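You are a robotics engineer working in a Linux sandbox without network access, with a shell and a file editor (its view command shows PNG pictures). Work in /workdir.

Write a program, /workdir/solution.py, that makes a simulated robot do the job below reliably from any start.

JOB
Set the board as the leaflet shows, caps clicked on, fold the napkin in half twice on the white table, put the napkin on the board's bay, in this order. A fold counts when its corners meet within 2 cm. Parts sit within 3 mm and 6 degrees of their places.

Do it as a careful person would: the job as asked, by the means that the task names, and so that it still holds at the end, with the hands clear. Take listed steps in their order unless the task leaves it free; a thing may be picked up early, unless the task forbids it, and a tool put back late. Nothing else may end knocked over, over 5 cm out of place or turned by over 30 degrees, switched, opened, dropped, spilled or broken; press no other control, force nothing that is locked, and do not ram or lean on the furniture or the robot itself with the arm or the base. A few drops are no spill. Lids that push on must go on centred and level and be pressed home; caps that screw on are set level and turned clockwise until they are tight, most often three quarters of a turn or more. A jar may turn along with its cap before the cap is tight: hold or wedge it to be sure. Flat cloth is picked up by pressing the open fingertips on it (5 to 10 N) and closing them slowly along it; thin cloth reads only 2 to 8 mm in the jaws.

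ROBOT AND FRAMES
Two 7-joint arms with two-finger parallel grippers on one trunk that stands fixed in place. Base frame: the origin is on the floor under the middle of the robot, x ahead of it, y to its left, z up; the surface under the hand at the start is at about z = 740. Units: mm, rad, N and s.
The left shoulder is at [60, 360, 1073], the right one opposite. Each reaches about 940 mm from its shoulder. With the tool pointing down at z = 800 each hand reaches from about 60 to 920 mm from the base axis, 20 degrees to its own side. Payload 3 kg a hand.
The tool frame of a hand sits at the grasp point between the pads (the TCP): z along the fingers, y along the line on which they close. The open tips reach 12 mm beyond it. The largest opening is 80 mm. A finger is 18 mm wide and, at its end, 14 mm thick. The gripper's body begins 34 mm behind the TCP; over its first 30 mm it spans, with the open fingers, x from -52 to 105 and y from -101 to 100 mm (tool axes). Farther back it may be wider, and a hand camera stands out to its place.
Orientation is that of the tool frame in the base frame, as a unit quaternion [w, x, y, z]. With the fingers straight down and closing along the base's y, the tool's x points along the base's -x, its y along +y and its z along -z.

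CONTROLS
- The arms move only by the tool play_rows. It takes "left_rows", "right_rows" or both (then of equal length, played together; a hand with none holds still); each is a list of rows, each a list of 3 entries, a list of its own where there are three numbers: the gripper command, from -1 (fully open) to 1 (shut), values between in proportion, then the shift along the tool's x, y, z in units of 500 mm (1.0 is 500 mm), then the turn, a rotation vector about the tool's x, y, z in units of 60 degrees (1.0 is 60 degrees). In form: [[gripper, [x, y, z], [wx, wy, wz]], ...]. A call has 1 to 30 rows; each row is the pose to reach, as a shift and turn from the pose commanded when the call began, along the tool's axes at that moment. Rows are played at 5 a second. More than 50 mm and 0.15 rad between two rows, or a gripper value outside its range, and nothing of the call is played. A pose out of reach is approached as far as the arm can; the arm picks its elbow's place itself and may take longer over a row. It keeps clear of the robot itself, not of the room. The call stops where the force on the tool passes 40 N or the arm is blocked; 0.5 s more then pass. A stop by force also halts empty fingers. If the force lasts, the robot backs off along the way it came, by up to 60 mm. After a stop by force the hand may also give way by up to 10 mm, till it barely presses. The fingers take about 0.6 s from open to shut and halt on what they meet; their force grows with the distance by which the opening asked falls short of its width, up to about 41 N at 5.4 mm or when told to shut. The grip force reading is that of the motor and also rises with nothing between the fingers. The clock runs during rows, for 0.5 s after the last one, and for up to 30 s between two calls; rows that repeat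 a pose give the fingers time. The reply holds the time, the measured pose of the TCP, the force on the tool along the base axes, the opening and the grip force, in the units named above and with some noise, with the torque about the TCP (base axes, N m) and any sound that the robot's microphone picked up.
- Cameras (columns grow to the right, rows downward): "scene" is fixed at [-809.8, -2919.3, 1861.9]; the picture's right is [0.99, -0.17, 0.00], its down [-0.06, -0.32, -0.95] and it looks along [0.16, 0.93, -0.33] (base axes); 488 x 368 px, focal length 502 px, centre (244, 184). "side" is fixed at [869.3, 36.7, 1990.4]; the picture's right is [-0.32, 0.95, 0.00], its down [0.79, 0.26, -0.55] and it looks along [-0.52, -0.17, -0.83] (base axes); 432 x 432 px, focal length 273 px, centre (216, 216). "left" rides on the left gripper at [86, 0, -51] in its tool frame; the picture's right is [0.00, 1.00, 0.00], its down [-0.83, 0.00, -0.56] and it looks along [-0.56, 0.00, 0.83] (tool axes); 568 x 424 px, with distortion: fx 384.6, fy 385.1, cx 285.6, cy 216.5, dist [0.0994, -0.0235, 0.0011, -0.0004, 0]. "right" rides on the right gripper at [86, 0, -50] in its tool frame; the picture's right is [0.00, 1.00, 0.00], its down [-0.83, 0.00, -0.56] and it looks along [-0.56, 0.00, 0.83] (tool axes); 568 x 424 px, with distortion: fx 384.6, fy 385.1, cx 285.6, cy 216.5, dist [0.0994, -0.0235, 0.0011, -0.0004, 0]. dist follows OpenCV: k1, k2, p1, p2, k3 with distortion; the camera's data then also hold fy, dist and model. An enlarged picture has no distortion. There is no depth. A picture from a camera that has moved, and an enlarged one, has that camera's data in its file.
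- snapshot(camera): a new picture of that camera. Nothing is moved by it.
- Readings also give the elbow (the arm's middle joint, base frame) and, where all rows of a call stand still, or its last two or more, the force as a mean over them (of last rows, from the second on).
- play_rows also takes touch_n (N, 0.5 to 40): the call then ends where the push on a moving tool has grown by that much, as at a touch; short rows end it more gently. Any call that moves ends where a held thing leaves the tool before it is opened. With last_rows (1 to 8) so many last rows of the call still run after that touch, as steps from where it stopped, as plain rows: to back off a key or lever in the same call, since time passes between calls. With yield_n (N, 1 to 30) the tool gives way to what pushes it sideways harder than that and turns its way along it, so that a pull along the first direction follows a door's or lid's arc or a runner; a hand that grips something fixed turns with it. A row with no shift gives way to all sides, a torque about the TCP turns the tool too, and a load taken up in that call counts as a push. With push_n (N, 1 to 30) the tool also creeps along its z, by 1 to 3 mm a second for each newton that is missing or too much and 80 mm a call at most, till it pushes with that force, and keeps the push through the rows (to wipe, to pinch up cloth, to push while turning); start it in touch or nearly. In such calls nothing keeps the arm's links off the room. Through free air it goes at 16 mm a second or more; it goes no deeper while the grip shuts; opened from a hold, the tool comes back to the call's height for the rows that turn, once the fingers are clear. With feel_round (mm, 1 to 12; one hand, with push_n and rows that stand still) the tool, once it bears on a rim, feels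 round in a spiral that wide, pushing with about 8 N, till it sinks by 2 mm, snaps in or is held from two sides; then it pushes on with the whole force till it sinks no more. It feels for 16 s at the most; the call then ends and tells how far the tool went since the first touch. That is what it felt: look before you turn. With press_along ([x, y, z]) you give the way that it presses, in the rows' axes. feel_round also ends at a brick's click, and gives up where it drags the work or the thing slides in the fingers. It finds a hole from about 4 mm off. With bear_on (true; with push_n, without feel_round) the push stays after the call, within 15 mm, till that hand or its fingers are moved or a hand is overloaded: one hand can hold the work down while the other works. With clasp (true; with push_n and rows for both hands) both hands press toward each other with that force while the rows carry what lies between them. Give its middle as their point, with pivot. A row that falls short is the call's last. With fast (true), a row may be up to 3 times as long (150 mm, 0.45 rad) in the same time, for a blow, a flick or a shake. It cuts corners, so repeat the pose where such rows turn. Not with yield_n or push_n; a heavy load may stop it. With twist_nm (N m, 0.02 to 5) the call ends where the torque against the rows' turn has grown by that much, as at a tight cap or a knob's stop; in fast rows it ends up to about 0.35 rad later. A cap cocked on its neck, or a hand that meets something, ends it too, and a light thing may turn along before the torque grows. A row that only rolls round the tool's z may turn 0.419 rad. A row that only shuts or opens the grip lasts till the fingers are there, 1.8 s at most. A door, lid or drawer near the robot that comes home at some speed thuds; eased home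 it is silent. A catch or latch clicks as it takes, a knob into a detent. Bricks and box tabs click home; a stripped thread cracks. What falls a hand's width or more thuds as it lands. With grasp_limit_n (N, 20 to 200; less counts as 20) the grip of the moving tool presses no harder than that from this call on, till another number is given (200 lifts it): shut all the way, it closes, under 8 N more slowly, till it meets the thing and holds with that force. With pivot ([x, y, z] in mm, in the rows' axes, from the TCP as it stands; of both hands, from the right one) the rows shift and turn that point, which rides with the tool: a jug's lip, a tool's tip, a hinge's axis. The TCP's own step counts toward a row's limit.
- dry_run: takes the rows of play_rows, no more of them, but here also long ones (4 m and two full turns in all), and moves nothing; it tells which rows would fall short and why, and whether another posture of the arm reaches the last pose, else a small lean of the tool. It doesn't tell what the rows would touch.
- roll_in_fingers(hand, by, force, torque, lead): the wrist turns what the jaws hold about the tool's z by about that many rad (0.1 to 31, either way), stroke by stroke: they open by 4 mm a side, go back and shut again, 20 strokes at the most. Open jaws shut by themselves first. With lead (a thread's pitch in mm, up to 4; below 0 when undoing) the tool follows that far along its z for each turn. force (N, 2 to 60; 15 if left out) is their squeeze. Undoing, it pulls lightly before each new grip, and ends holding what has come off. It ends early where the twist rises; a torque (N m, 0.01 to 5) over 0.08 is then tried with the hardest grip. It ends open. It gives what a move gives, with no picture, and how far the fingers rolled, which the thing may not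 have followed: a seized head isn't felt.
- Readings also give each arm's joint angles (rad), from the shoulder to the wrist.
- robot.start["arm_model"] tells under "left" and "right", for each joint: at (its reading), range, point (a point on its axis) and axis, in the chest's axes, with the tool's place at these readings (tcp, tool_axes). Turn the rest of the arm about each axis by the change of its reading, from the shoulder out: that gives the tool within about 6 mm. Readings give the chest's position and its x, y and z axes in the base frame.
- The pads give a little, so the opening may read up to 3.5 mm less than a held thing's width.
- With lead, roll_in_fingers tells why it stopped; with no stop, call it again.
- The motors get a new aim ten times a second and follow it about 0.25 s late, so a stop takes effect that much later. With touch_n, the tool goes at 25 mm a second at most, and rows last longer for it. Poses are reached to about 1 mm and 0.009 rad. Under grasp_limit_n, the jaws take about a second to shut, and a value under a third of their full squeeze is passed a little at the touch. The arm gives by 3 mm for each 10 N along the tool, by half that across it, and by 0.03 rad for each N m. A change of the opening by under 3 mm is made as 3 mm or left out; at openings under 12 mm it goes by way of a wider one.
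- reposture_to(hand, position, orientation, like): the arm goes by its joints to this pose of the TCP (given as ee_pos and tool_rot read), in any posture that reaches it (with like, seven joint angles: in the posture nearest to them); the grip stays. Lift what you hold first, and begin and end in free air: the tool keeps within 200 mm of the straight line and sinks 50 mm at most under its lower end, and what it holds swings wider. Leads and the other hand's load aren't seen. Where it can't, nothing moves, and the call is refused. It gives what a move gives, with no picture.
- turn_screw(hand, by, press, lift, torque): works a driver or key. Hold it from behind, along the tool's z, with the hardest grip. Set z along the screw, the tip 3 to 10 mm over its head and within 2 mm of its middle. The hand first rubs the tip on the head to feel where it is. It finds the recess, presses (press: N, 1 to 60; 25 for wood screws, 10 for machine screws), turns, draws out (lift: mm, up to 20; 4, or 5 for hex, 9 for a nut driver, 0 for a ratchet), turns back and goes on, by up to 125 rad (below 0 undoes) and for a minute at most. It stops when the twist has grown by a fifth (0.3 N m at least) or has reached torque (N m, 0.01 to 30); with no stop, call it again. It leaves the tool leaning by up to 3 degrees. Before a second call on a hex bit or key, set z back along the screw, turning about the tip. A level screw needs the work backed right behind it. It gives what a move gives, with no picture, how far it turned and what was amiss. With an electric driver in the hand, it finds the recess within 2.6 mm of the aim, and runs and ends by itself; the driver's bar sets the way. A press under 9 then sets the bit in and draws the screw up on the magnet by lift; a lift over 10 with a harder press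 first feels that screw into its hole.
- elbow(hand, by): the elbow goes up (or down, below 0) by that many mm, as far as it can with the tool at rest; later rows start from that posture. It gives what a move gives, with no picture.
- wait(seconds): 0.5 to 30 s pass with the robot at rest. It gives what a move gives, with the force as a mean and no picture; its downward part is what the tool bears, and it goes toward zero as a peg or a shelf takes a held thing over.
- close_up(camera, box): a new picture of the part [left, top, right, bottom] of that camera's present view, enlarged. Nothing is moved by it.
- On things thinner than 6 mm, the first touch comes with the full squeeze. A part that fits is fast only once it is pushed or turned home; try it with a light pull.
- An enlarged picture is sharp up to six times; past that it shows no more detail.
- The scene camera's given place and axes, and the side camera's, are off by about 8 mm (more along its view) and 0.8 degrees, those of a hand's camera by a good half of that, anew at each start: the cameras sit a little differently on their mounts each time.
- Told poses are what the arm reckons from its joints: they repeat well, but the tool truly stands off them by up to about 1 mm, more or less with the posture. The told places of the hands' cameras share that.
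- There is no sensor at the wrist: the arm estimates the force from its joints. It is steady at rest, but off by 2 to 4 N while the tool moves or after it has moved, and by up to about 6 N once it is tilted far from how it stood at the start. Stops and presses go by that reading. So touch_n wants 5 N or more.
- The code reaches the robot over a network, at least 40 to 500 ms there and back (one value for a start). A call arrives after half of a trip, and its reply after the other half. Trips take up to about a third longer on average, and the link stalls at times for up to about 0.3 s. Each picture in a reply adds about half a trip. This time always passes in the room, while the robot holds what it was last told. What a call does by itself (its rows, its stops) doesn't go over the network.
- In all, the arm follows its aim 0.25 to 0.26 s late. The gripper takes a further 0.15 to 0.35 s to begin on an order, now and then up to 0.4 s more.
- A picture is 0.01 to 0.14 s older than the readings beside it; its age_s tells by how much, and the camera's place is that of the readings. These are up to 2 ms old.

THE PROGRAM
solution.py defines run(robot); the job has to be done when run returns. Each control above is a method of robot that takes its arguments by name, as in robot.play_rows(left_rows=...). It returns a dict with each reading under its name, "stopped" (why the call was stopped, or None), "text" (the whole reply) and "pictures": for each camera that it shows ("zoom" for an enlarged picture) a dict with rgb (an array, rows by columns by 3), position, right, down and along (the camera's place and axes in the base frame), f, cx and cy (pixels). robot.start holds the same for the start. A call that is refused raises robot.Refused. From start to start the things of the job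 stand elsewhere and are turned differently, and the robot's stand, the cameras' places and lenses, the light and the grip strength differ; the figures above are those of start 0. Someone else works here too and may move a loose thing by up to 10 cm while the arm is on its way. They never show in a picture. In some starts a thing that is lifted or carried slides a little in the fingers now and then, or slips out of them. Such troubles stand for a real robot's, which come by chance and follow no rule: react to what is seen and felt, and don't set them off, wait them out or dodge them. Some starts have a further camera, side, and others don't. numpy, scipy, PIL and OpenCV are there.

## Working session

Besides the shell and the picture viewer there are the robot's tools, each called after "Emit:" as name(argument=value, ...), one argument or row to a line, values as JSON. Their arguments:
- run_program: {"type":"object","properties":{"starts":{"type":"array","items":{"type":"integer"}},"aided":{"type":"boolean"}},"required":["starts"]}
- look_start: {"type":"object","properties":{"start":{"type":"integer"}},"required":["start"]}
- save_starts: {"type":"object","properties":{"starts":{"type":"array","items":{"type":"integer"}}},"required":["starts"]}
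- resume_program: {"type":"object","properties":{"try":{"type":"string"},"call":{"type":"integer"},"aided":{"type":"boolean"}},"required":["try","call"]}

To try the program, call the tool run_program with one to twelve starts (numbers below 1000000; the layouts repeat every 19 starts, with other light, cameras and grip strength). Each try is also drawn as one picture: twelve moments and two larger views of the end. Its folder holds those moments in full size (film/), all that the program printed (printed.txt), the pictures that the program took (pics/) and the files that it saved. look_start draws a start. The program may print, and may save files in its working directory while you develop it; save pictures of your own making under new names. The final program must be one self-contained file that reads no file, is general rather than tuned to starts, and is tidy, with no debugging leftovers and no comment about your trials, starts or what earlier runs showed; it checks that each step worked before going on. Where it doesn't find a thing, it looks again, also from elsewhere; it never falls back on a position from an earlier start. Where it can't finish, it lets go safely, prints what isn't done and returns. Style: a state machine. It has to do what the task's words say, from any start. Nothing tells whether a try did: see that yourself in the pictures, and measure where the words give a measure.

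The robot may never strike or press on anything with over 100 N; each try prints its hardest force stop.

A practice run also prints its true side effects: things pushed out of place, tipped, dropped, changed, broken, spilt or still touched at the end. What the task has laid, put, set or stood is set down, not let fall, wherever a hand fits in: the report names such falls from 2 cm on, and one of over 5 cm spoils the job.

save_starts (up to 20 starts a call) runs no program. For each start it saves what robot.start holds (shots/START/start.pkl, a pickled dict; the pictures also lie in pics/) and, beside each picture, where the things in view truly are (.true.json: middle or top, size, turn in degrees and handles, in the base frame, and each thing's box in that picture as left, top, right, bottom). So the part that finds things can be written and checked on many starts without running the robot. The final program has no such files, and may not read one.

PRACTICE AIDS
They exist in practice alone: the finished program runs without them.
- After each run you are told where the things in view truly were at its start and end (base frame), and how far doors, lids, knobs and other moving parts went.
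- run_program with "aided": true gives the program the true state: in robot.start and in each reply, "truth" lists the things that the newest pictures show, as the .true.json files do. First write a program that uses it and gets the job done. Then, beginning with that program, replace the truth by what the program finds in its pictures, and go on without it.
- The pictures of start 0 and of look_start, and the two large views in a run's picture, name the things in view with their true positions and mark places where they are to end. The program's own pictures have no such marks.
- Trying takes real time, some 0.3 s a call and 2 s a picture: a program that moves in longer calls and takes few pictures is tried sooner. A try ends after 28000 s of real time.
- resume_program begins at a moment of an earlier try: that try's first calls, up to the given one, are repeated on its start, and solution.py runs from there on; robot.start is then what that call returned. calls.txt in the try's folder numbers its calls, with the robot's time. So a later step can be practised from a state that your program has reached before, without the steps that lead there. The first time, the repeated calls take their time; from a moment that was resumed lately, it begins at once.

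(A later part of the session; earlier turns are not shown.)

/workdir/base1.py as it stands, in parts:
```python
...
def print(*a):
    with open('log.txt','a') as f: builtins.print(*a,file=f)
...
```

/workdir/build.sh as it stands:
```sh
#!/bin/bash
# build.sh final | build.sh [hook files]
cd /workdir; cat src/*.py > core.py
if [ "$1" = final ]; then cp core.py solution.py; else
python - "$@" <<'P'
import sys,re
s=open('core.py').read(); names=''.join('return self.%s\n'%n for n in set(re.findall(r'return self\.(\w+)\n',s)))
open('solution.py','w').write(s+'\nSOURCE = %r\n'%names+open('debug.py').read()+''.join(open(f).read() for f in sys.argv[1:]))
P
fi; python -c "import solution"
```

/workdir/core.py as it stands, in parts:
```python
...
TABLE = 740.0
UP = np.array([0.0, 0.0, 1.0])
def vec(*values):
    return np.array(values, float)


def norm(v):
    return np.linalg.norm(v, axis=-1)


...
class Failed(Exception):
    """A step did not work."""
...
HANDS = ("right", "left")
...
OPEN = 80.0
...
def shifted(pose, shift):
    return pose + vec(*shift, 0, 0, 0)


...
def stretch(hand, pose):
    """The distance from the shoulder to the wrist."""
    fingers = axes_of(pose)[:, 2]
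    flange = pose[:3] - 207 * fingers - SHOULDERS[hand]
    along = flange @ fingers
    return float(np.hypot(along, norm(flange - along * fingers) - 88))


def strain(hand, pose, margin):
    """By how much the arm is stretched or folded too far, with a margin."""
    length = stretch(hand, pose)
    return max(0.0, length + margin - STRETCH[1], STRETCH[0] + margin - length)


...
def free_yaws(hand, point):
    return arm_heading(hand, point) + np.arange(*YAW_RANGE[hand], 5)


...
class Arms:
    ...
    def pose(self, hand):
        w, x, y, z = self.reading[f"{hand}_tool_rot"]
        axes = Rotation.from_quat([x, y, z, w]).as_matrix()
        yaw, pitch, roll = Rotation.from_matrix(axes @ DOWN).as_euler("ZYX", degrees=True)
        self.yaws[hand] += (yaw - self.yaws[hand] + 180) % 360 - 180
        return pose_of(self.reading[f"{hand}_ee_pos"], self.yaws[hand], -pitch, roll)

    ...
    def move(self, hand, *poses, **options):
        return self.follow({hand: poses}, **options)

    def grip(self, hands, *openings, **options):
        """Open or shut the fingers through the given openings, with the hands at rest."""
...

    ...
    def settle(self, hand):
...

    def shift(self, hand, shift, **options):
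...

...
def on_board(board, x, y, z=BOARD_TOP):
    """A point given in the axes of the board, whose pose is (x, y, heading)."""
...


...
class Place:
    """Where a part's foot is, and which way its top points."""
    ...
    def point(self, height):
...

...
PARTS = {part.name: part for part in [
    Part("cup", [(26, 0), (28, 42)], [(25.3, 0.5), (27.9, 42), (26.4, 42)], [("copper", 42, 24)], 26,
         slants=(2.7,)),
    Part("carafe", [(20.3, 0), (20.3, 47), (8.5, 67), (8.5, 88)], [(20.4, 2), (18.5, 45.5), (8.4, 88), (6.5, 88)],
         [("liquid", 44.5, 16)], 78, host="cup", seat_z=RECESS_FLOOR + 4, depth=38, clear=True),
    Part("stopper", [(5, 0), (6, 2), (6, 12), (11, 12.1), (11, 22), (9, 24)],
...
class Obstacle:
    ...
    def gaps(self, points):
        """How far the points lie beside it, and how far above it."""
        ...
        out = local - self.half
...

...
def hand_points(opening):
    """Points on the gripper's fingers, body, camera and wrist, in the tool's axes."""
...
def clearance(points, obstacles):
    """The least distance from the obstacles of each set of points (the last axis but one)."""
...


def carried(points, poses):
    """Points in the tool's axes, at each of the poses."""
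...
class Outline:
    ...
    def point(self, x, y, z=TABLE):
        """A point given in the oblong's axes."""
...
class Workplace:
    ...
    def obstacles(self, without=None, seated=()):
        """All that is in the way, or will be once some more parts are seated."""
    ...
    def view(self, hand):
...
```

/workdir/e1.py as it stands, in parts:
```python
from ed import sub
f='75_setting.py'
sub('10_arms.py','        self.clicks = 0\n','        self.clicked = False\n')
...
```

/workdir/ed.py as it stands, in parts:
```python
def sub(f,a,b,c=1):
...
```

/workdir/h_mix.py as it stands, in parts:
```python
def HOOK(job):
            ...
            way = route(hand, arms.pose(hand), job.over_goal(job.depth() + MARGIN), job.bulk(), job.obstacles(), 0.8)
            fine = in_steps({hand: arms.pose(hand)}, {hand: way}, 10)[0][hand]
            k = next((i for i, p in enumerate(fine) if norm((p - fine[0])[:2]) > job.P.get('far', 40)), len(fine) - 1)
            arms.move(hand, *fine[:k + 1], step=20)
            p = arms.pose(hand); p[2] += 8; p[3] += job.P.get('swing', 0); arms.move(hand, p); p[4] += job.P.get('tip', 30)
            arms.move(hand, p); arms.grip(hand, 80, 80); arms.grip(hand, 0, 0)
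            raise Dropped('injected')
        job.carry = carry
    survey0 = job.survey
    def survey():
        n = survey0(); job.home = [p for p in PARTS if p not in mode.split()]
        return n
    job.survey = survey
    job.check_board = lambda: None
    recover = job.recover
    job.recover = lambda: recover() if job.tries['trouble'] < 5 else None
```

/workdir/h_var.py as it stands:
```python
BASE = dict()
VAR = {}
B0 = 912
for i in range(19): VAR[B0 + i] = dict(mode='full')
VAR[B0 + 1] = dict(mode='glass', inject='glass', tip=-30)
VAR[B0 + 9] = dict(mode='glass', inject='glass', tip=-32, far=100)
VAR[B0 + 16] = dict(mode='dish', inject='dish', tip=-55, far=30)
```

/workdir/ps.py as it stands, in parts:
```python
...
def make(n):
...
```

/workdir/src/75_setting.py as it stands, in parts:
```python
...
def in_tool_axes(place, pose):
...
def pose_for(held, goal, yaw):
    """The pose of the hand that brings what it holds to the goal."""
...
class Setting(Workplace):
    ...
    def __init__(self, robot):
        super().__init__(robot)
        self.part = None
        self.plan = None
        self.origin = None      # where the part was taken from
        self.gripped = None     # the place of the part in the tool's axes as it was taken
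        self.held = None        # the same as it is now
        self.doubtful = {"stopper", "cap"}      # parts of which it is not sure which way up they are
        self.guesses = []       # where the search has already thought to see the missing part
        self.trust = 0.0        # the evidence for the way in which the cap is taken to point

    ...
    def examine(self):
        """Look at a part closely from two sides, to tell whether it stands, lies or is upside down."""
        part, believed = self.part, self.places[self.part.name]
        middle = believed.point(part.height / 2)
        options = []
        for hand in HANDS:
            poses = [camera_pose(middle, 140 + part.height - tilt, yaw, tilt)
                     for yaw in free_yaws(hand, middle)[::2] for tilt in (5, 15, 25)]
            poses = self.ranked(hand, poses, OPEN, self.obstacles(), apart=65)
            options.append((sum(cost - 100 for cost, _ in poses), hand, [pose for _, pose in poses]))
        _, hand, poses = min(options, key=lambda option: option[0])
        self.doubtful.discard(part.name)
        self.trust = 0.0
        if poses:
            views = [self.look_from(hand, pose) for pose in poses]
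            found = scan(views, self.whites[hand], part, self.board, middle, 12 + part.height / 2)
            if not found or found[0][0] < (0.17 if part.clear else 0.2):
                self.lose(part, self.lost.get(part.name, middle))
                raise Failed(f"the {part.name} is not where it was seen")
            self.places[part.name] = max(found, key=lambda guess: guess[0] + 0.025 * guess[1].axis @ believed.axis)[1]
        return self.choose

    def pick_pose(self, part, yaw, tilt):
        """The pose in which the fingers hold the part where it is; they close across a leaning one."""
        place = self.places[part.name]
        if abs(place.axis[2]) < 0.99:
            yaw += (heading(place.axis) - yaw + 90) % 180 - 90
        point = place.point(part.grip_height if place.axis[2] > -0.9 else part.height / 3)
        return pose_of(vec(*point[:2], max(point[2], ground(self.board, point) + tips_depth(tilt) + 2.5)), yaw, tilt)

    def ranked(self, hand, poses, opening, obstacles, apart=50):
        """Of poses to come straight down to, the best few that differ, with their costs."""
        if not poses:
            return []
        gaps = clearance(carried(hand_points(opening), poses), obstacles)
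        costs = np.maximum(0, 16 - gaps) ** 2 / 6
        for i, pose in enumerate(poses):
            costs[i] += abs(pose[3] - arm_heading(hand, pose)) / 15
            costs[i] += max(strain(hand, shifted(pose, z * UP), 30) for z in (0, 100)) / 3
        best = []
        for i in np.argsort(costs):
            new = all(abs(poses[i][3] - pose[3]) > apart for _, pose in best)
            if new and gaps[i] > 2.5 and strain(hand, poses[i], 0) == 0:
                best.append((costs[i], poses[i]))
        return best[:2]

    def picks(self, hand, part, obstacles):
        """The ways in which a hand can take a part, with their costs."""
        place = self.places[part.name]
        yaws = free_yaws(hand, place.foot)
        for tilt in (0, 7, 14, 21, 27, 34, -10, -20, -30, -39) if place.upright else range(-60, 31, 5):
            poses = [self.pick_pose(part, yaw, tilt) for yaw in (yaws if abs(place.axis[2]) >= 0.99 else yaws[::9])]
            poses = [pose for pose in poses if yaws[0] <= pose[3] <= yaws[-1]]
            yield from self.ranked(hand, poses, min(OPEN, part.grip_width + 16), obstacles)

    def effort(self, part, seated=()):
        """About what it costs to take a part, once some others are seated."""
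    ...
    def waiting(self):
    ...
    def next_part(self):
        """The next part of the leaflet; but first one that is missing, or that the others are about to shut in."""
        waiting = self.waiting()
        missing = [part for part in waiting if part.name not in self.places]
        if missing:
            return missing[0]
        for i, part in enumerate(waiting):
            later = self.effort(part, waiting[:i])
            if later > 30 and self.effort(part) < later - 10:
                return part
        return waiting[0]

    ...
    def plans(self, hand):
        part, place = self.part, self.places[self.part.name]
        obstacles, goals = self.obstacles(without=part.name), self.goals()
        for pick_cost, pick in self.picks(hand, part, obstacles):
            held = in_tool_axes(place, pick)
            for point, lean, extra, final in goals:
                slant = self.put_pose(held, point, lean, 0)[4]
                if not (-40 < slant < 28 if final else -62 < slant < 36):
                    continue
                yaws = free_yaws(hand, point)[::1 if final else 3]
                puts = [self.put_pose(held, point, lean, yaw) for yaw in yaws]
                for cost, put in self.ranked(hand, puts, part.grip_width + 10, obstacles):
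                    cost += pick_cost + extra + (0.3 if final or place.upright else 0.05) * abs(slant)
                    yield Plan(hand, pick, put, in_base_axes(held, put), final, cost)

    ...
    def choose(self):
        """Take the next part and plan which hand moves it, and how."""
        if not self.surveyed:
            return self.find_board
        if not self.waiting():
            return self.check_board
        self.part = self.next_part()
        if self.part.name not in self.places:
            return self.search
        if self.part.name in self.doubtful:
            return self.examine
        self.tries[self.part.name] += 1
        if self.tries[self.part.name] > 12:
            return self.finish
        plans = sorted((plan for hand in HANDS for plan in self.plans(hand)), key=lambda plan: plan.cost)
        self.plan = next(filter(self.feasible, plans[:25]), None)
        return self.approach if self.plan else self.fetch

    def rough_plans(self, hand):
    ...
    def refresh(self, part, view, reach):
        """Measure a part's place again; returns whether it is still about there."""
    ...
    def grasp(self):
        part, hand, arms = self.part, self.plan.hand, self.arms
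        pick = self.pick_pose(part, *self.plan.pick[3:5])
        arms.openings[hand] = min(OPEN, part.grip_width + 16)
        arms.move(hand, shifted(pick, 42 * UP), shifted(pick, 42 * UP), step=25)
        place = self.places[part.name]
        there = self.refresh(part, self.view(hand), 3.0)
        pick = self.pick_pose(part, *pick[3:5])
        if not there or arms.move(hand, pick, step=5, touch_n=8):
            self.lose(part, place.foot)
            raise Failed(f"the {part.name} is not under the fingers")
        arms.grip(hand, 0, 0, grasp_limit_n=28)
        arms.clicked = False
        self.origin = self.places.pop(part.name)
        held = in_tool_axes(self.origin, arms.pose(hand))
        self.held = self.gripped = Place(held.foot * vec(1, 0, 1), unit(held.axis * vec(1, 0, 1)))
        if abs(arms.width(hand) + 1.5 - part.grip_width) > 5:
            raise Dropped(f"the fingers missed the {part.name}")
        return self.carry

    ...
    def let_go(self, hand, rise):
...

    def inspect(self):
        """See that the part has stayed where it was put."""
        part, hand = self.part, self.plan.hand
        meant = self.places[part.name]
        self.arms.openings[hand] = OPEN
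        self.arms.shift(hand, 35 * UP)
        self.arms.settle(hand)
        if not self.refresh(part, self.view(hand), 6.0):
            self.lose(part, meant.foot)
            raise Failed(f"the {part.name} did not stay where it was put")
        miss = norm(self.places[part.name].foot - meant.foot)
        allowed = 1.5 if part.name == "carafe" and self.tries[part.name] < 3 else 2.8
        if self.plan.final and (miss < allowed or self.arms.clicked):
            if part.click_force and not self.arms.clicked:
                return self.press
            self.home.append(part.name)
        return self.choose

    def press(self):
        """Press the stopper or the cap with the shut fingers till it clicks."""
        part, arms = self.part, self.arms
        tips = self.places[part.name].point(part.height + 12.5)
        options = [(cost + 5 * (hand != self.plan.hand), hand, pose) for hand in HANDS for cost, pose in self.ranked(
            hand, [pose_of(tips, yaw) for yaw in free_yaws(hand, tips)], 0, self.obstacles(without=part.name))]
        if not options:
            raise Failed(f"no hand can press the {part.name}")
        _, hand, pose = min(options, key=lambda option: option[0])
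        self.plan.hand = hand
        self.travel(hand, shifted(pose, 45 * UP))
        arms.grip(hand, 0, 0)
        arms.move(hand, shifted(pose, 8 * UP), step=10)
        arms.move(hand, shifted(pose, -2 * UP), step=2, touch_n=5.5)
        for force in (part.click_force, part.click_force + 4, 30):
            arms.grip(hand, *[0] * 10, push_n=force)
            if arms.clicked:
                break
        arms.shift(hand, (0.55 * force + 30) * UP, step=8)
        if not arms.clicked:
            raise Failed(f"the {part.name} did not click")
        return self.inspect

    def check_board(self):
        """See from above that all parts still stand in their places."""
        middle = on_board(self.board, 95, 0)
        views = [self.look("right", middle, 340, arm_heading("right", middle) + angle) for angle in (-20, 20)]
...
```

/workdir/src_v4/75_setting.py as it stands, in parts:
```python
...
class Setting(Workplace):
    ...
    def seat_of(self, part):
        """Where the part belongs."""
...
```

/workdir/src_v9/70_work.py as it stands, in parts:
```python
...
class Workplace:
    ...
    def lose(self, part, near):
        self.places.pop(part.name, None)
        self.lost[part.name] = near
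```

```bash
cd /workdir; python - <<'E'
from ed import sub
sub('75_setting.py', """            self.home.append(part.name)
        return self.choose

    def press(self):""", """            self.home.append(part.name)
            if part.host == "carafe":
                return self.centre_carafe
        return self.choose

    def centre_carafe(self):
        \"\"\"If the stopper has pushed the carafe aside, lift the two a little and set them in the middle of the cup.\"\"\"
        stopper, hand, arms = self.part, self.plan.hand, self.arms
        place = self.places[stopper.name]
        goal = Place(vec(*self.seat_of(PARTS["carafe"]).foot[:2], place.foot[2]), UP)
        self.tries["centre"] += 1
        if norm(goal.foot - place.foot) < 1.8 or self.tries["centre"] > 3:
            return self.choose
        pick = self.pick_pose(stopper, *arms.pose(hand)[3:5])
        arms.openings[hand] = stopper.grip_width + 16
        arms.move(hand, shifted(pick, 30 * UP), step=25)
        if arms.move(hand, pick, pick, step=5, touch_n=8):
            raise Failed("the stopper is not under the fingers")
        arms.grip(hand, 0, 0, grasp_limit_n=28)
        held = in_tool_axes(place, arms.pose(hand))
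        put = pose_for(Place(held.foot * vec(1, 0, 1), held.axis), goal, pick[3])
        arms.move(hand, shifted(arms.pose(hand), 4 * UP), *[shifted(put, 4 * UP)] * 2, step=2)
        arms.move(hand, shifted(put, -3 * UP), step=1, touch_n=5.5)
        self.let_go(hand, 42)
        self.places[stopper.name] = goal
        self.places["carafe"] = self.seat_of(PARTS["carafe"])
        return self.centre_carafe if self.stays(stopper) else self.choose

    def press(self):""")
sub('75_setting.py', """    def inspect(self):
        \"\"\"See that the part has stayed where it was put.\"\"\"
        part, hand = self.part, self.plan.hand
        meant = self.places[part.name]
        self.arms.openings[hand] = OPEN
        self.arms.shift(hand, 35 * UP)
        self.arms.settle(hand)
        if not self.refresh(part, self.view(hand), 6.0):
""", """    def stays(self, part):
        \"\"\"Rise over a part that has been let go and measure its place; returns whether it is still about there.\"\"\"
        hand = self.plan.hand
        self.arms.openings[hand] = OPEN
        self.arms.shift(hand, 35 * UP)
        self.arms.settle(hand)
        return self.refresh(part, self.view(hand), 6.0)

    def inspect(self):
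        \"\"\"See that the part has stayed where it was put.\"\"\"
        part = self.part
        meant = self.places[part.name]
        if not self.stays(part):
""")
E
cat ps3.py; cat ps.py; cat src/50_room.py
```

```text
from ps import *
import core
CASES=[(3,'cap',(231,-8),0),(8,'cap',(298,351),6),(8,'cap',(317,329),6),(8,'cap',(300,408),6),(11,'cap',(242,-71),6),(11,'cap',(186,54),6),(8,'dish',(344,-175),4),(8,'dish',(355,-191),4),(2,'cup',(214,279),0),(1,'atomiser',(298,-135),5)]
for n,name,xy,k in CASES:
    j=make(n); part=PARTS[name]
    for p in list(PARTS.values())[:k]: j.places[p.name]=j.seat_of(p); j.home.append(p.name)
    f=on_board(j.board,*xy,TABLE); j.places[name]=Place(f,UP); obs=j.obstacles(name); best=[]
    for h in HANDS:
        for tilt in range(-60,50,4):
            for up in (0,6):
                poses=[shifted(j.pick_pose(part,y,tilt),up*UP) for y in free_yaws(h,f)]
                g=clearance(carried(hand_points(min(OPEN,part.grip_width+16)),poses),obs); st=np.array([stretch(h,p) for p in poses])
                m=np.minimum(g-2.5,712-st); i=m.argmax(); best.append((round(m[i],1),h[0],tilt,round(poses[i][3]),up,round(g[i],1),round(st[i])))
    j.part=part
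    print(n,name,xy,'plans',sum(1 for h in HANDS for _ in j.plans(h)),[tuple(float(x) if not isinstance(x,str) else x for x in b) for b in sorted(best,reverse=True)[:3]],flush=True)
# offline planner simulation on the true layouts
import pickle,sys,time,numpy as np
from core import *
np.set_printoptions(suppress=True, precision=0, linewidth=220)
L=pickle.load(open('layouts.pkl','rb'))
class R: start={}
def make(n):
    l=L[n]; j=Job(R()); j.board=B=vec(*l['board']['centre'][:2],0)
    a=l['leaflet']['yaw']+90; foot=vec(*(vec(*l['leaflet']['centre'])-96*level(a))[:2],a)
    j.fixed=[leaflet_obstacle(foot,6),leaflet_obstacle(vec(*on_board(B,295,-520)[:2],0),5),Obstacle(on_board(B,0,-800),TABLE+108,(600,490),0)]
    j.fixed+=[Obstacle(vec(*l['holder']['centre'][:2]),TABLE+12,(19,52),0),Obstacle(on_board(B,25,590),TABLE+35,(184,54),0)]
    for k in PARTS: j.places[k]=Place(vec(*l[k]['centre'][:2],TABLE),UP)
    j.make_room=lambda h:None; j.arms.can_follow=lambda *a:True; j.doubtful=set(); j.surveyed=True
    return j
def play(j,out):
    for _ in range(20):
        if len(j.home)==7: return True
        s=j.choose()
        if s.__name__!='approach': out.append(f'{j.part.name}:{s.__name__.upper()}'); return False
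        p=j.plan; out.append(f"{j.part.name}{'' if p.final else '*'}:{p.hand[0]}{p.cost:.0f}/{p.pick[4]:.0f}")
        j.places[j.part.name]=j.seat_of(j.part) if p.final else p.goal
        if p.final: j.home.append(j.part.name)
if __name__=='__main__':
    for n in map(int,sys.argv[1:] or range(19)):
        out=[]; t=time.time(); ok=play(make(n),out); print(n,ok,' '.join(out),'%.0fs'%(time.time()-t))
# ---------------------------------------------------------------- keeping clear

LEAFLET_WIDTH = 420.0
MARGIN = 27.0       # kept on the way; it also covers a part that slides down in the fingers


@dataclass
class Obstacle:
    """An upright oblong with rounded corners; with no size of its own it is a cylinder, with a slope a tent."""
    middle: np.ndarray
    top: float
    half: tuple = (0.0, 0.0)
    angle: float = 0.0
    radius: float = 0.0
    caution: float = 1.0    # the share of the usual margin that is kept from it
    slope: float = 0.0

    def gaps(self, points):
        """How far the points lie beside it, and how far above it."""
        local = abs((points[..., :2] - self.middle[:2]) @ turn("z", self.angle)[:2, :2])
        out = local - self.half
        beside = norm(np.maximum(out, 0)) + np.minimum(out.max(-1), 0) - self.radius
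        return beside, points[..., 2] - self.top + self.slope * local[..., 0]

    def distance(self, points):
        beside, above = self.gaps(points)
        return np.maximum(beside, above / np.hypot(1, self.slope)) / self.caution

    def lift(self, points):
        """How far each point must rise to pass it safely."""
        beside, above = self.gaps(points)
        rise = np.minimum(MARGIN * np.hypot(1, self.slope) - above, self.top + MARGIN - points[..., 2])
        return np.where(beside < MARGIN * self.caution, rise, -np.inf)


def board_obstacles(board):
    blocks = [(0, 0, BAY_FLOOR, BOARD_HALF), (99, 0, BOARD_TOP, (68.5, 105)), (-164, 0, BOARD_TOP, (4, 105)),
              (0, 101, BOARD_TOP, (167, 4)), (0, -101, BOARD_TOP, (167, 4))]
    return [Obstacle(on_board(board, x, y), top, half, board[2], caution=0.5) for x, y, top, half in blocks]


def part_obstacles(part, place):
    """Cylinders that hold a part; if it stands, one for each stretch of it that is wider than all above."""
    if not place.upright:
        points = [place.point(height) for height in np.linspace(0, part.height, 5)]
        return [Obstacle(point, point[2] + part.radius, radius=part.radius) for point in points]
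    found, widest = [], 0.0
    for (r0, _), (r1, top) in reversed(list(zip(part.profile, part.profile[1:]))):
        if max(r0, r1) > widest:
            widest = max(r0, r1)
            found.append(Obstacle(place.foot, place.foot[2] + top, radius=widest))
    return found


def hand_points(opening):
    """Points on the gripper's fingers, body, camera and wrist, in the tool's axes."""
    points = [grid([-9, 0, 9], vec(-1, 1) * (opening / 2 + out), [z])
              for z, thick in ((12, 14), (-5, 14), (-22, 26)) for out in (2, thick)]
    points += [grid([-half, 0, half], span(101, 101 / 8), [z]) for z, half in ((-34, 20), (-60, 26), (-95, 31))]
    points += [grid([-52, -38], [-17, 0, 17], [-42, -78]), grid([74, 91, 108], [-13, 0, 13], [-43, -78]),
               grid([40, 57], [0], [-75]), grid([0], [-95, 95], [-120, -155])]
    points += [55 * level(angle)[None] + vec(0, 0, z) for angle in range(0, 360, 30) for z in (-105, -170, -240)]
    return np.concatenate(points)


def clearance(points, obstacles):
    """The least distance from the obstacles of each set of points (the last axis but one)."""
    return np.min([obstacle.distance(points).min(-1) for obstacle in obstacles], 0)


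def carried(points, poses):
    """Points in the tool's axes, at each of the poses."""
    return np.array([pose[:3] + points @ axes_of(pose).T for pose in poses])


def route(hand, start, goal, points, obstacles, slope):
    """Poses that take the hand over the obstacles as low as is safe, climbing no steeper than slope."""
    routes = []
    for back in (0, 60, 130):
        corners = [shifted(pose, (-back, 0, 0)) for pose in (start, goal)] if back else []
        poses = np.array([start] + in_steps({hand: start}, {hand: corners + [goal]}, 19)[0][hand])
        placed = carried(points, poses)
        least = poses[:, 2] + np.max([obstacle.lift(placed).max(-1) for obstacle in obstacles], 0)
        least[[0, -1]] = np.maximum(least[[0, -1]], (start[2], goal[2]))
        way = np.r_[0, np.cumsum(norm(np.diff(poses[:, :2], axis=0)))]
        poses[:, 2] = (least - slope * abs(way[:, None] - way)).max(1)
        routes.append((poses[:, 2].max() + 0.6 * back + 20 * max(strain(hand, pose, 0) for pose in poses), poses))
    poses = min(routes, key=lambda way: way[0])[1]
    bends = [i for i in range(1, len(poses) - 1) if norm(poses[i - 1] - 2 * poses[i] + poses[i + 1]) > 0.5]
    return [poses[0], *poses[bends], poses[-1], goal]


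def coloured_obstacles(views, whites, colour, xs, ys, top, least_area):
    """Low things of one colour lying on the table, each as an oblong."""
    votes, seen = 0.0, 0.0
    for view, white in zip(views, whites):
        mask, valid = view.flat(colour_mask(view, white, colour), xs, ys, (TABLE + top) / 2)
        votes, seen = votes + mask * valid, seen + valid
    step = xs[1] - xs[0]
    mask = cv2.morphologyEx(np.uint8(votes > 0.6 * seen), cv2.MORPH_OPEN, np.ones((int(16 / step),) * 2))
    obstacles = []
    for outline in cv2.findContours(mask, cv2.RETR_EXTERNAL, cv2.CHAIN_APPROX_NONE)[0]:
        if cv2.contourArea(outline) * step ** 2 > least_area:
            middle, size, angle = cv2.minAreaRect(np.float32(np.c_[xs[outline[:, 0, 1]], ys[outline[:, 0, 0]]]))
            obstacles.append(Obstacle(vec(*middle), top, tuple(vec(*size) / 2), angle))
    return obstacles


def leaflet_foot(views, board):
    """The middle and heading of the long dark line on which the leaflet stands behind the board, or None."""
    step = 2.0
    xs, ys = board[0] + np.arange(100, 560, step), board[1] + span(460, step)
    votes, seen = 0.0, 0.0
    for view in views:
        shade = np.log(cv2.GaussianBlur(view.rgb.mean(2), (0, 0), 0.7) + 10)
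        lines = cv2.morphologyEx(shade, cv2.MORPH_BLACKHAT, np.ones((7, 7)))
        lines, valid = view.flat(cv2.dilate(np.tanh(5 * lines), np.ones((3, 3))), xs, ys, TABLE + 1)
        votes, seen = votes + lines * valid, seen + valid
    lines = np.float32(votes / np.maximum(seen, 1))
    angles, aheads, asides = span(16, 0.5), np.arange(BOARD_HALF[0] + 10, 440, step), span(440, step)
    local = grid(aheads, asides).reshape(len(aheads), len(asides), 2)
    cells = ((board[:2] + local @ turn("z", angle)[:2, :2].T - vec(xs[0], ys[0])) / step for angle in angles)
    scores = np.array([cv2.blur(sample(lines, cell[..., ::-1]), (int(LEAFLET_WIDTH / step) + 1, 1)) for cell in cells])
    scores[:, 6:] -= scores[:, :-6].copy()
    scores[:, :6] = scores[:, :, abs(asides - 50) > 120] = 0
    by_distance = scores.max((0, 2))
    if by_distance.max() < 0.15:
        return None
    nearest = int(np.argmax(by_distance > 0.75 * by_distance.max()))
    k, i, j = np.unravel_index(scores[:, nearest:nearest + 4].argmax(), scores[:, nearest:nearest + 4].shape)
    return vec(*on_board(vec(*board[:2], angles[k]), *local[nearest + i, j])[:2], angles[k])


def leaflet_obstacle(foot, spare):
    """A leaflet is a tent that leans back from its foot."""
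    middle = vec(*foot[:2], 0) + 96 * level(foot[2])
    return Obstacle(middle, TABLE + 275, (100, LEAFLET_WIDTH / 2 + spare), foot[2], slope=2.75)
```

```bash
cd /workdir; ./build.sh final; time python ps3.py
```

```text
3 cap (231, -8) plans 0 [(-3.4, 'r', -40.0, 199.0, 6.0, 4.5, 715.0), (-3.7, 'r', -56.0, 179.0, 6.0, -1.2, 713.0), (-6.2, 'r', -52.0, 179.0, 6.0, -3.7, 713.0)]
8 cap (298, 351) plans 0 [(-4.1, 'l', -60.0, -201.0, 6.0, -1.6, 701.0), (-4.7, 'l', -56.0, -201.0, 6.0, -2.2, 699.0), (-5.6, 'l', 32.0, -41.0, 6.0, -0.6, 718.0)]
8 cap (317, 329) plans 0 [(-23.0, 'l', 36.0, -42.0, 6.0, -17.7, 735.0), (-23.8, 'l', -60.0, -202.0, 6.0, -21.3, 723.0), (-23.8, 'l', -60.0, -202.0, 0.0, -21.3, 725.0)]
8 cap (300, 408) plans 0 [(6.0, 'l', 32.0, -27.0, 6.0, 8.5, 705.0), (5.6, 'l', -56.0, -197.0, 6.0, 8.1, 692.0), (3.7, 'l', -52.0, -197.0, 6.0, 6.2, 691.0)]
11 cap (242, -71) plans 0 [(1.2, 'r', 20.0, 20.0, 6.0, 3.7, 574.0), (1.1, 'r', 16.0, 20.0, 6.0, 3.6, 583.0), (0.3, 'r', -36.0, 150.0, 6.0, 2.8, 566.0)]
11 cap (186, 54) plans 0 [(-7.5, 'r', 0.0, 22.0, 6.0, -5.0, 610.0), (-7.5, 'r', 0.0, 17.0, 0.0, -5.0, 611.0), (-7.5, 'l', 0.0, 19.0, 6.0, -5.0, 712.0)]
8 dish (344, -175) plans 0 [(-27.9, 'r', 40.0, 37.0, 6.0, -20.2, 740.0), (-28.7, 'r', 40.0, 32.0, 0.0, -26.2, 738.0), (-30.4, 'r', 36.0, 32.0, 6.0, -27.9, 740.0)]
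8 dish (355, -191) plans 0 [(-28.8, 'r', 40.0, 16.0, 6.0, -26.3, 739.0), (-29.0, 'r', 40.0, 16.0, 0.0, -26.3, 741.0), (-30.7, 'r', 44.0, 16.0, 6.0, -28.2, 737.0)]
2 cup (214, 279) plans 4 [(2.9, 'l', -44.0, -137.0, 6.0, 5.4, 660.0), (2.8, 'l', -40.0, -137.0, 6.0, 5.3, 660.0), (2.7, 'l', -48.0, -137.0, 6.0, 5.2, 659.0)]
1 atomiser (298, -135) plans 0 [(1.6, 'r', 40.0, 83.0, 6.0, 4.1, 710.0), (1.4, 'r', 44.0, 83.0, 6.0, 3.9, 710.0), (1.1, 'r', 40.0, 83.0, 0.0, 4.1, 711.0)]
real	0m48.242s
user	0m41.836s
sys	0m4.829s
```

```bash
cd /workdir; python - <<'E'
from ed import sub
sub('75_setting.py', """        self.guesses = []       # where the search has already thought to see the missing part
""", """        self.awkward = set()    # parts that can only be taken by their top, with the hand leaning far
        self.guesses = []       # where the search has already thought to see the missing part
""")
sub('75_setting.py', """        point = place.point(part.grip_height if place.axis[2] > -0.9 else part.height / 3)
""", """        point = place.point(part.grip_height if place.axis[2] > -0.9 else part.height / 3)
        point += 6 * (part.name in self.awkward) * UP
""")
sub('75_setting.py', """            if new and gaps[i] > 2.5 and strain(hand, poses[i], 0) == 0:""", """            if new and gaps[i] > 2.5 and strain(hand, poses[i], -6) == 0:""")
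sub('75_setting.py', """        for tilt in (0, 7, 14, 21, 27, 34, -10, -20, -30, -39) if place.upright else range(-60, 31, 5):
""", """        tilts = (0, 7, 14, 21, 27, 34, -10, -20, -30, -39) if place.upright else range(-60, 31, 5)
        for tilt in range(-58, 45, 3) if part.name in self.awkward else tilts:
""")
sub('75_setting.py', """                if not (-40 < slant < 28 if final else -62 < slant < 36):""", """                if not (-40 < slant < 28 if final else -62 < slant < (45 if place.upright else 36)):""")
sub('75_setting.py', """        return self.approach if self.plan else self.fetch
""", """        if self.plan is None and self.places[self.part.name].upright and self.part.name not in self.awkward:
            self.awkward.add(self.part.name)
            return self.choose
        return self.approach if self.plan else self.fetch
""")
sub('75_setting.py', """        self.origin = self.places.pop(part.name)
""", """        self.awkward.discard(part.name)
        self.origin = self.places.pop(part.name)
""")
sub('70_work.py', """        self.lost[part.name] = near
""", """        self.lost[part.name] = near
""")
E
./build.sh final; cat > ps4.py <<'E'
from ps import *
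CASES=[(3,'cap',(231,-8),6),(8,'cap',(298,351),6),(8,'cap',(300,408),6),(11,'cap',(242,-71),6),(11,'cap',(186,54),6),(1,'atomiser',(298,-135),5)]
for n,name,xy,k in CASES:
    j=make(n); part=PARTS[name]
    for p in list(PARTS.values())[:k]: j.places[p.name]=j.seat_of(p); j.home.append(p.name)
    j.places[name]=Place(on_board(j.board,*xy,TABLE),UP); t=time.process_time()
    s=j.choose()
    if s.__name__=='choose': s=j.choose()
    print(n,name,xy,s.__name__,j.awkward,j.plan and (j.plan.hand,j.plan.pick,j.plan.put,j.plan.final,j.plan.cost),'%.0fs'%(time.process_time()-t))
E
python ps4.py; tail -3 runs/047_start1010/calls.txt; cat runs/047_start1010/printed.txt
```

```text
3 cap (231, -8) fetch {'cap'} None 10s
8 cap (298, 351) fetch {'cap'} None 10s
8 cap (300, 408) approach set() ('left', array([915., 248., 759., -32.,  27.,   0.]), array([ 673., -234.,  830.,  -44.,   27.,    0.]), True, np.float64(45.45225646676459)) 2s
11 cap (242, -71) approach {'cap'} ('right', array([ 757., -231.,  765.,   20.,   17.,    0.]), array([ 573., -234.,  836.,   14.,   17.,    0.]), True, np.float64(35.93761507672691)) 7s
11 cap (186, 54) fetch {'cap'} None 10s
1 atomiser (298, -135) approach {'atomiser'} ('right', array([ 863., -245.,  795.,   83.,   41.,    0.]), array([ 530., -100.,  808.,   29.,   41.,    0.]), False, np.float64(72.36707662158823)) 9s
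295 516.1 s play_rows
296 517.7 s play_rows
297 531.5 s play_rows
grasp: the cap is not under the fingers
fetch: no hand gets at the cap
fetch: no hand gets at the cap
fetch: no hand gets at the cap
fetch: no hand gets at the cap
fetch: no hand gets at the cap
fetch: no hand gets at the cap
Not done: cap, napkin.
```

```bash
cd /workdir; cat > ps5.py <<'E'
from ps import *
for n,name,xy,k in [(3,'cap',(231,-8),6),(11,'cap',(186,54),6)]:
    j=make(n); part=PARTS[name]; print(j.fixed[0], j.places[name].foot)
    for p in list(PARTS.values())[:k]: j.places[p.name]=j.seat_of(p); j.home.append(p.name)
    f=on_board(j.board,*xy,TABLE); j.places[name]=Place(f,UP); obs=j.obstacles(name); best=[]
    for h in HANDS:
      for roll in (-45,-30,-15,0,15,30,45):
        for tilt in range(-60,50,6):
            for up in (6,):
                poses=[shifted(j.pick_pose(part,y,tilt),up*UP)+vec(0,0,0,0,0,roll) for y in free_yaws(h,f)[::2]]
                g=clearance(carried(hand_points(0),poses),obs); st=np.array([stretch(h,p) for p in poses])
                m=np.minimum(g-2.5,718-st); i=m.argmax(); best.append((round(m[i],1),h[0],tilt,roll,round(poses[i][3]),round(g[i],1),round(st[i])))
    print(n,name,xy,[tuple(float(x) if not isinstance(x,str) else x for x in b) for b in sorted(best,reverse=True)[:8]],flush=True)
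E
python ps5.py; python pz.py 047_start1010 3 0.6 -6 0
```

```text
Obstacle(middle=array([1021.,  -25.,    0.]), top=1015.0, half=(100, 216.0), angle=np.float64(8.0), radius=0.0, caution=1.0, slope=2.75) [ 866. -131.  740.]
3 cap (231, -8) [(-4.2, 'r', -30.0, -15.0, 174.0, -1.1, 722.0), (-5.6, 'r', -36.0, -15.0, 164.0, -3.1, 717.0), (-6.8, 'r', 18.0, 30.0, -26.0, -4.3, 723.0), (-6.8, 'r', -18.0, -30.0, 154.0, -4.3, 723.0), (-7.0, 'r', -36.0, 0.0, 174.0, -0.4, 725.0), (-7.2, 'r', -24.0, -30.0, 154.0, -4.7, 718.0), (-9.0, 'r', -30.0, -30.0, 154.0, -6.5, 715.0), (-9.3, 'r', -42.0, 0.0, 174.0, -6.8, 719.0)]
Obstacle(middle=array([896., -90.,   0.]), top=1015.0, half=(100, 216.0), angle=np.float64(-6.0), radius=0.0, caution=1.0, slope=2.75) [ 726. -186.  740.]
11 cap (186, 54) [(1.4, 'r', -6.0, 30.0, 17.0, 3.9, 631.0), (0.9, 'r', -12.0, 15.0, 27.0, 3.4, 658.0), (0.3, 'r', 0.0, 30.0, 7.0, 2.8, 597.0), (-0.1, 'r', 6.0, -15.0, 207.0, 2.4, 637.0), (-0.1, 'r', -6.0, 15.0, 27.0, 2.4, 637.0), (-0.1, 'r', -18.0, 15.0, 27.0, 2.4, 680.0), (-0.4, 'r', -6.0, -30.0, -33.0, 2.1, 714.0), (-0.5, 'r', 0.0, -30.0, -33.0, 2.0, 703.0)]
```

View /workdir/v/a.png

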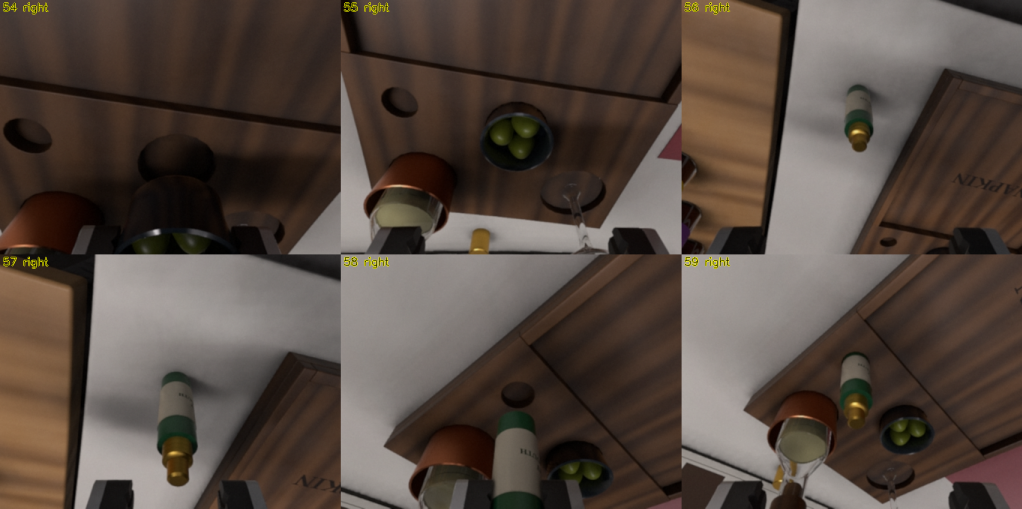

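```bash
cd /workdir; python - <<'E'
from ed import sub
sub('75_setting.py', """        for i, part in enumerate(waiting):
            later = self.effort(part, waiting[:i])
""", """        for i, part in enumerate(waiting):
            if self.places[part.name].upright and self.effort(part) == np.inf:
                self.awkward.add(part.name)
            later = self.effort(part, waiting[:i])
""")
sub('75_setting.py', """        if self.plan is None and self.places[self.part.name].upright and self.part.name not in self.awkward:
            self.awkward.add(self.part.name)
            return self.choose
""", "")
sub('75_setting.py', """        self.doubtful.discard(part.name)
        self.trust = 0.0
""", """        self.doubtful.discard(part.name)
        self.awkward.discard(part.name)
        self.trust = 0.0
""")
E
./build.sh final; sed -i "s/CASES=\[(3,'cap',(231,-8),6)/CASES=[(3,'cap',(231,-8),0),(3,'cap',(231,-8),1),(3,'cap',(231,-8),3)/" ps4.py; python ps4.py; time python ps.py; grep -n snapshot runs/047_start1010/calls.txt | sed -n 18,34p
```

```text
3 cap (231, -8) approach {'cap'} ('right', array([896., -68., 765., 199., -37.,   0.]), array([560., -50., 778.,  32., -37.,   0.]), False, np.float64(60.42906795390447)) 11s
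3 cap (231, -8) approach {'cap'} ('right', array([896., -68., 765., 184., -40.,   0.]), array([560., -50., 778.,  32., -40.,   0.]), False, np.float64(78.76433715753387)) 9s
3 cap (231, -8) approach {'cap'} ('left', array([855., 405., 833.,   3.,  14.,   0.]), array([790.,   5., 846., -26.,  14.,   0.]), True, np.float64(4.2)) 9s
8 cap (298, 351) fetch {'cap'} None 8s
8 cap (300, 408) approach set() ('left', array([915., 248., 759., -32.,  27.,   0.]), array([ 673., -234.,  830.,  -44.,   27.,    0.]), True, np.float64(45.45225646676459)) 2s
11 cap (242, -71) approach {'cap'} ('right', array([ 757., -231.,  765.,   20.,   17.,    0.]), array([ 573., -234.,  836.,   14.,   17.,    0.]), True, np.float64(35.93761507672691)) 6s
11 cap (186, 54) fetch {'cap'} None 9s
1 atomiser (298, -135) approach {'atomiser'} ('right', array([ 863., -245.,  795.,   83.,   41.,    0.]), array([ 530., -100.,  808.,   29.,   41.,    0.]), False, np.float64(72.36707662158823)) 8s
0 True cup:r5/0 carafe:r0/0 stopper*:l24/0 stopper:r7/0 glass:l0/0 dish:r17/0 atomiser:l3/7 cap:r16/0 25s
1 True cup:r21/14 carafe:r0/0 stopper:l30/27 glass:l0/0 dish:r17/0 atomiser:r3/0 cap:r16/0 25s
2 True cup:r13/7 carafe:r0/0 stopper:r7/0 glass:l4/14 dish:r17/0 atomiser:r3/0 cap:r22/0 17s
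3 True cap*:r62/21 cup*:l29/21 cup:r6/0 carafe:r4/14 stopper*:l22/0 stopper:r8/0 glass:l4/14 dish:r17/0 atomiser:r3/0 cap:r14/0 36s
4 True cup*:l27/14 cup:r4/0 carafe:r0/0 stopper:r10/7 glass:l2/7 dish:r19/0 atomiser:r6/14 cap:r14/0 28s
5 True cup:r16/7 carafe:r0/0 stopper*:l22/0 stopper:r7/0 glass:l2/7 dish:r16/0 atomiser:r4/0 cap:l11/17 59s
6 True cup:r8/0 carafe:r0/0 stopper*:l24/0 stopper:r7/0 glass:l4/14 dish:r14/0 atomiser:r4/0 cap:r28/21 25s
7 True cup:r7/0 carafe:r0/0 stopper:r7/0 glass:l0/0 dish:r14/0 atomiser:r5/14 cap:r17/0 20s
8 True cup:r20/0 carafe:r0/0 stopper:r7/0 glass:l5/14 dish*:r43/27 dish:r14/0 atomiser:r4/0 cap:l32/27 28s
9 True cup*:l29/21 cup:r4/0 carafe:r0/0 stopper*:l33/14 stopper:r7/0 glass:l2/7 dish:r16/0 atomiser:r4/14 cap:l24/14 32s
10 True cup:r19/7 carafe:r0/0 stopper:r30/27 glass:l5/14 dish:r18/0 atomiser:r5/0 cap:r18/0 21s
11 True cup:r7/0 carafe:r2/0 stopper:r7/0 glass:l0/0 dish:r14/0 atomiser:r6/0 cap:r16/0 18s
12 True cup:l6/0 carafe:r0/0 stopper:l7/0 glass:l0/0 dish:r15/0 atomiser:l2/0 cap:l14/0 23s
13 True cup:r6/0 carafe:r0/0 stopper:r19/21 glass:l4/14 dish:r16/0 atomiser:r3/0 cap:r14/0 19s
14 True cup*:l28/0 cup:r6/0 carafe:r0/0 stopper:r14/14 glass:l0/0 dish:r16/0 atomiser:r3/0 cap:r14/0 24s
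15 True cup*:l22/0 cup:r5/0 carafe:r0/0 stopper:r12/7 glass:l5/14 dish:r16/0 atomiser:r4/0 cap:r20/7 26s
16 True cup:r7/0 carafe:r0/0 stopper:r7/0 glass:l0/0 dish:r14/0 atomiser:l3/0 cap:r14/0 23s
17 True cup*:l28/0 cup:r4/0 carafe:r0/0 stopper:r12/7 glass:l1/0 dish*:l25/7 dish:r14/0 atomiser:r7/14 cap*:l24/0 cap:r14/0 29s
18 True cup*:l25/0 cup:r4/0 carafe:r0/0 stopper:r10/0 glass:l1/0 dish:r17/0 atomiser:r4/7 cap:l18/7 30s
62:62 104.0 s snapshot
66:66 125.4 s snapshot
69:69 129.9 s snapshot
73:73 144.0 s snapshot
76:76 146.8 s snapshot
81:81 154.7 s snapshot
84:84 159.1 s snapshot
88:88 173.5 s snapshot
92:92 183.8 s snapshot
95:95 186.8 s snapshot
101:101 198.2 s snapshot
110:110 209.1 s snapshot
115:115 224.8 s snapshot
118:118 227.9 s snapshot
124:124 237.9 s snapshot
135:135 252.1 s snapshot
139:139 259.5 s snapshot
real	8m27.246s
user	7m48.861s
sys	0m19.013s
```

```bash
cd /workdir; python - <<'E'
s=open('h_mix.py').read()
s=s.replace("""    survey0 = job.survey
""","""    if 'off' in job.P:
        seat0 = job.seat_of
        def seat_of(part):
            p = seat0(part)
            if part.name == 'carafe' and 'carafe' not in job.home: p.foot[:2] += job.P['off']
            return p
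        job.seat_of = seat_of
    survey0 = job.survey
""")
open('h_mix.py','w').write(s)
open('h_var.py','w').write('''BASE = dict()
VAR = {1010: dict(mode='full')}
B0 = 931
VAR[B0 + 0] = dict(mode='cup carafe stopper', off=(2.4, 0))
VAR[B0 + 2] = dict(mode='cup carafe stopper', off=(0, 2.4))
VAR[B0 + 10] = dict(mode='cup carafe stopper', off=(-1.7, -1.7))
VAR[B0 + 12] = dict(mode='cup carafe stopper', off=(1.7, -1.7))
VAR[B0 + 1] = dict(mode='glass', inject='glass', tip=-30)
VAR[B0 + 16] = dict(mode='dish', inject='dish', tip=-55, far=30)
''')
E
./build.sh h_mix.py h_var.py
```

```text
(no output)
```

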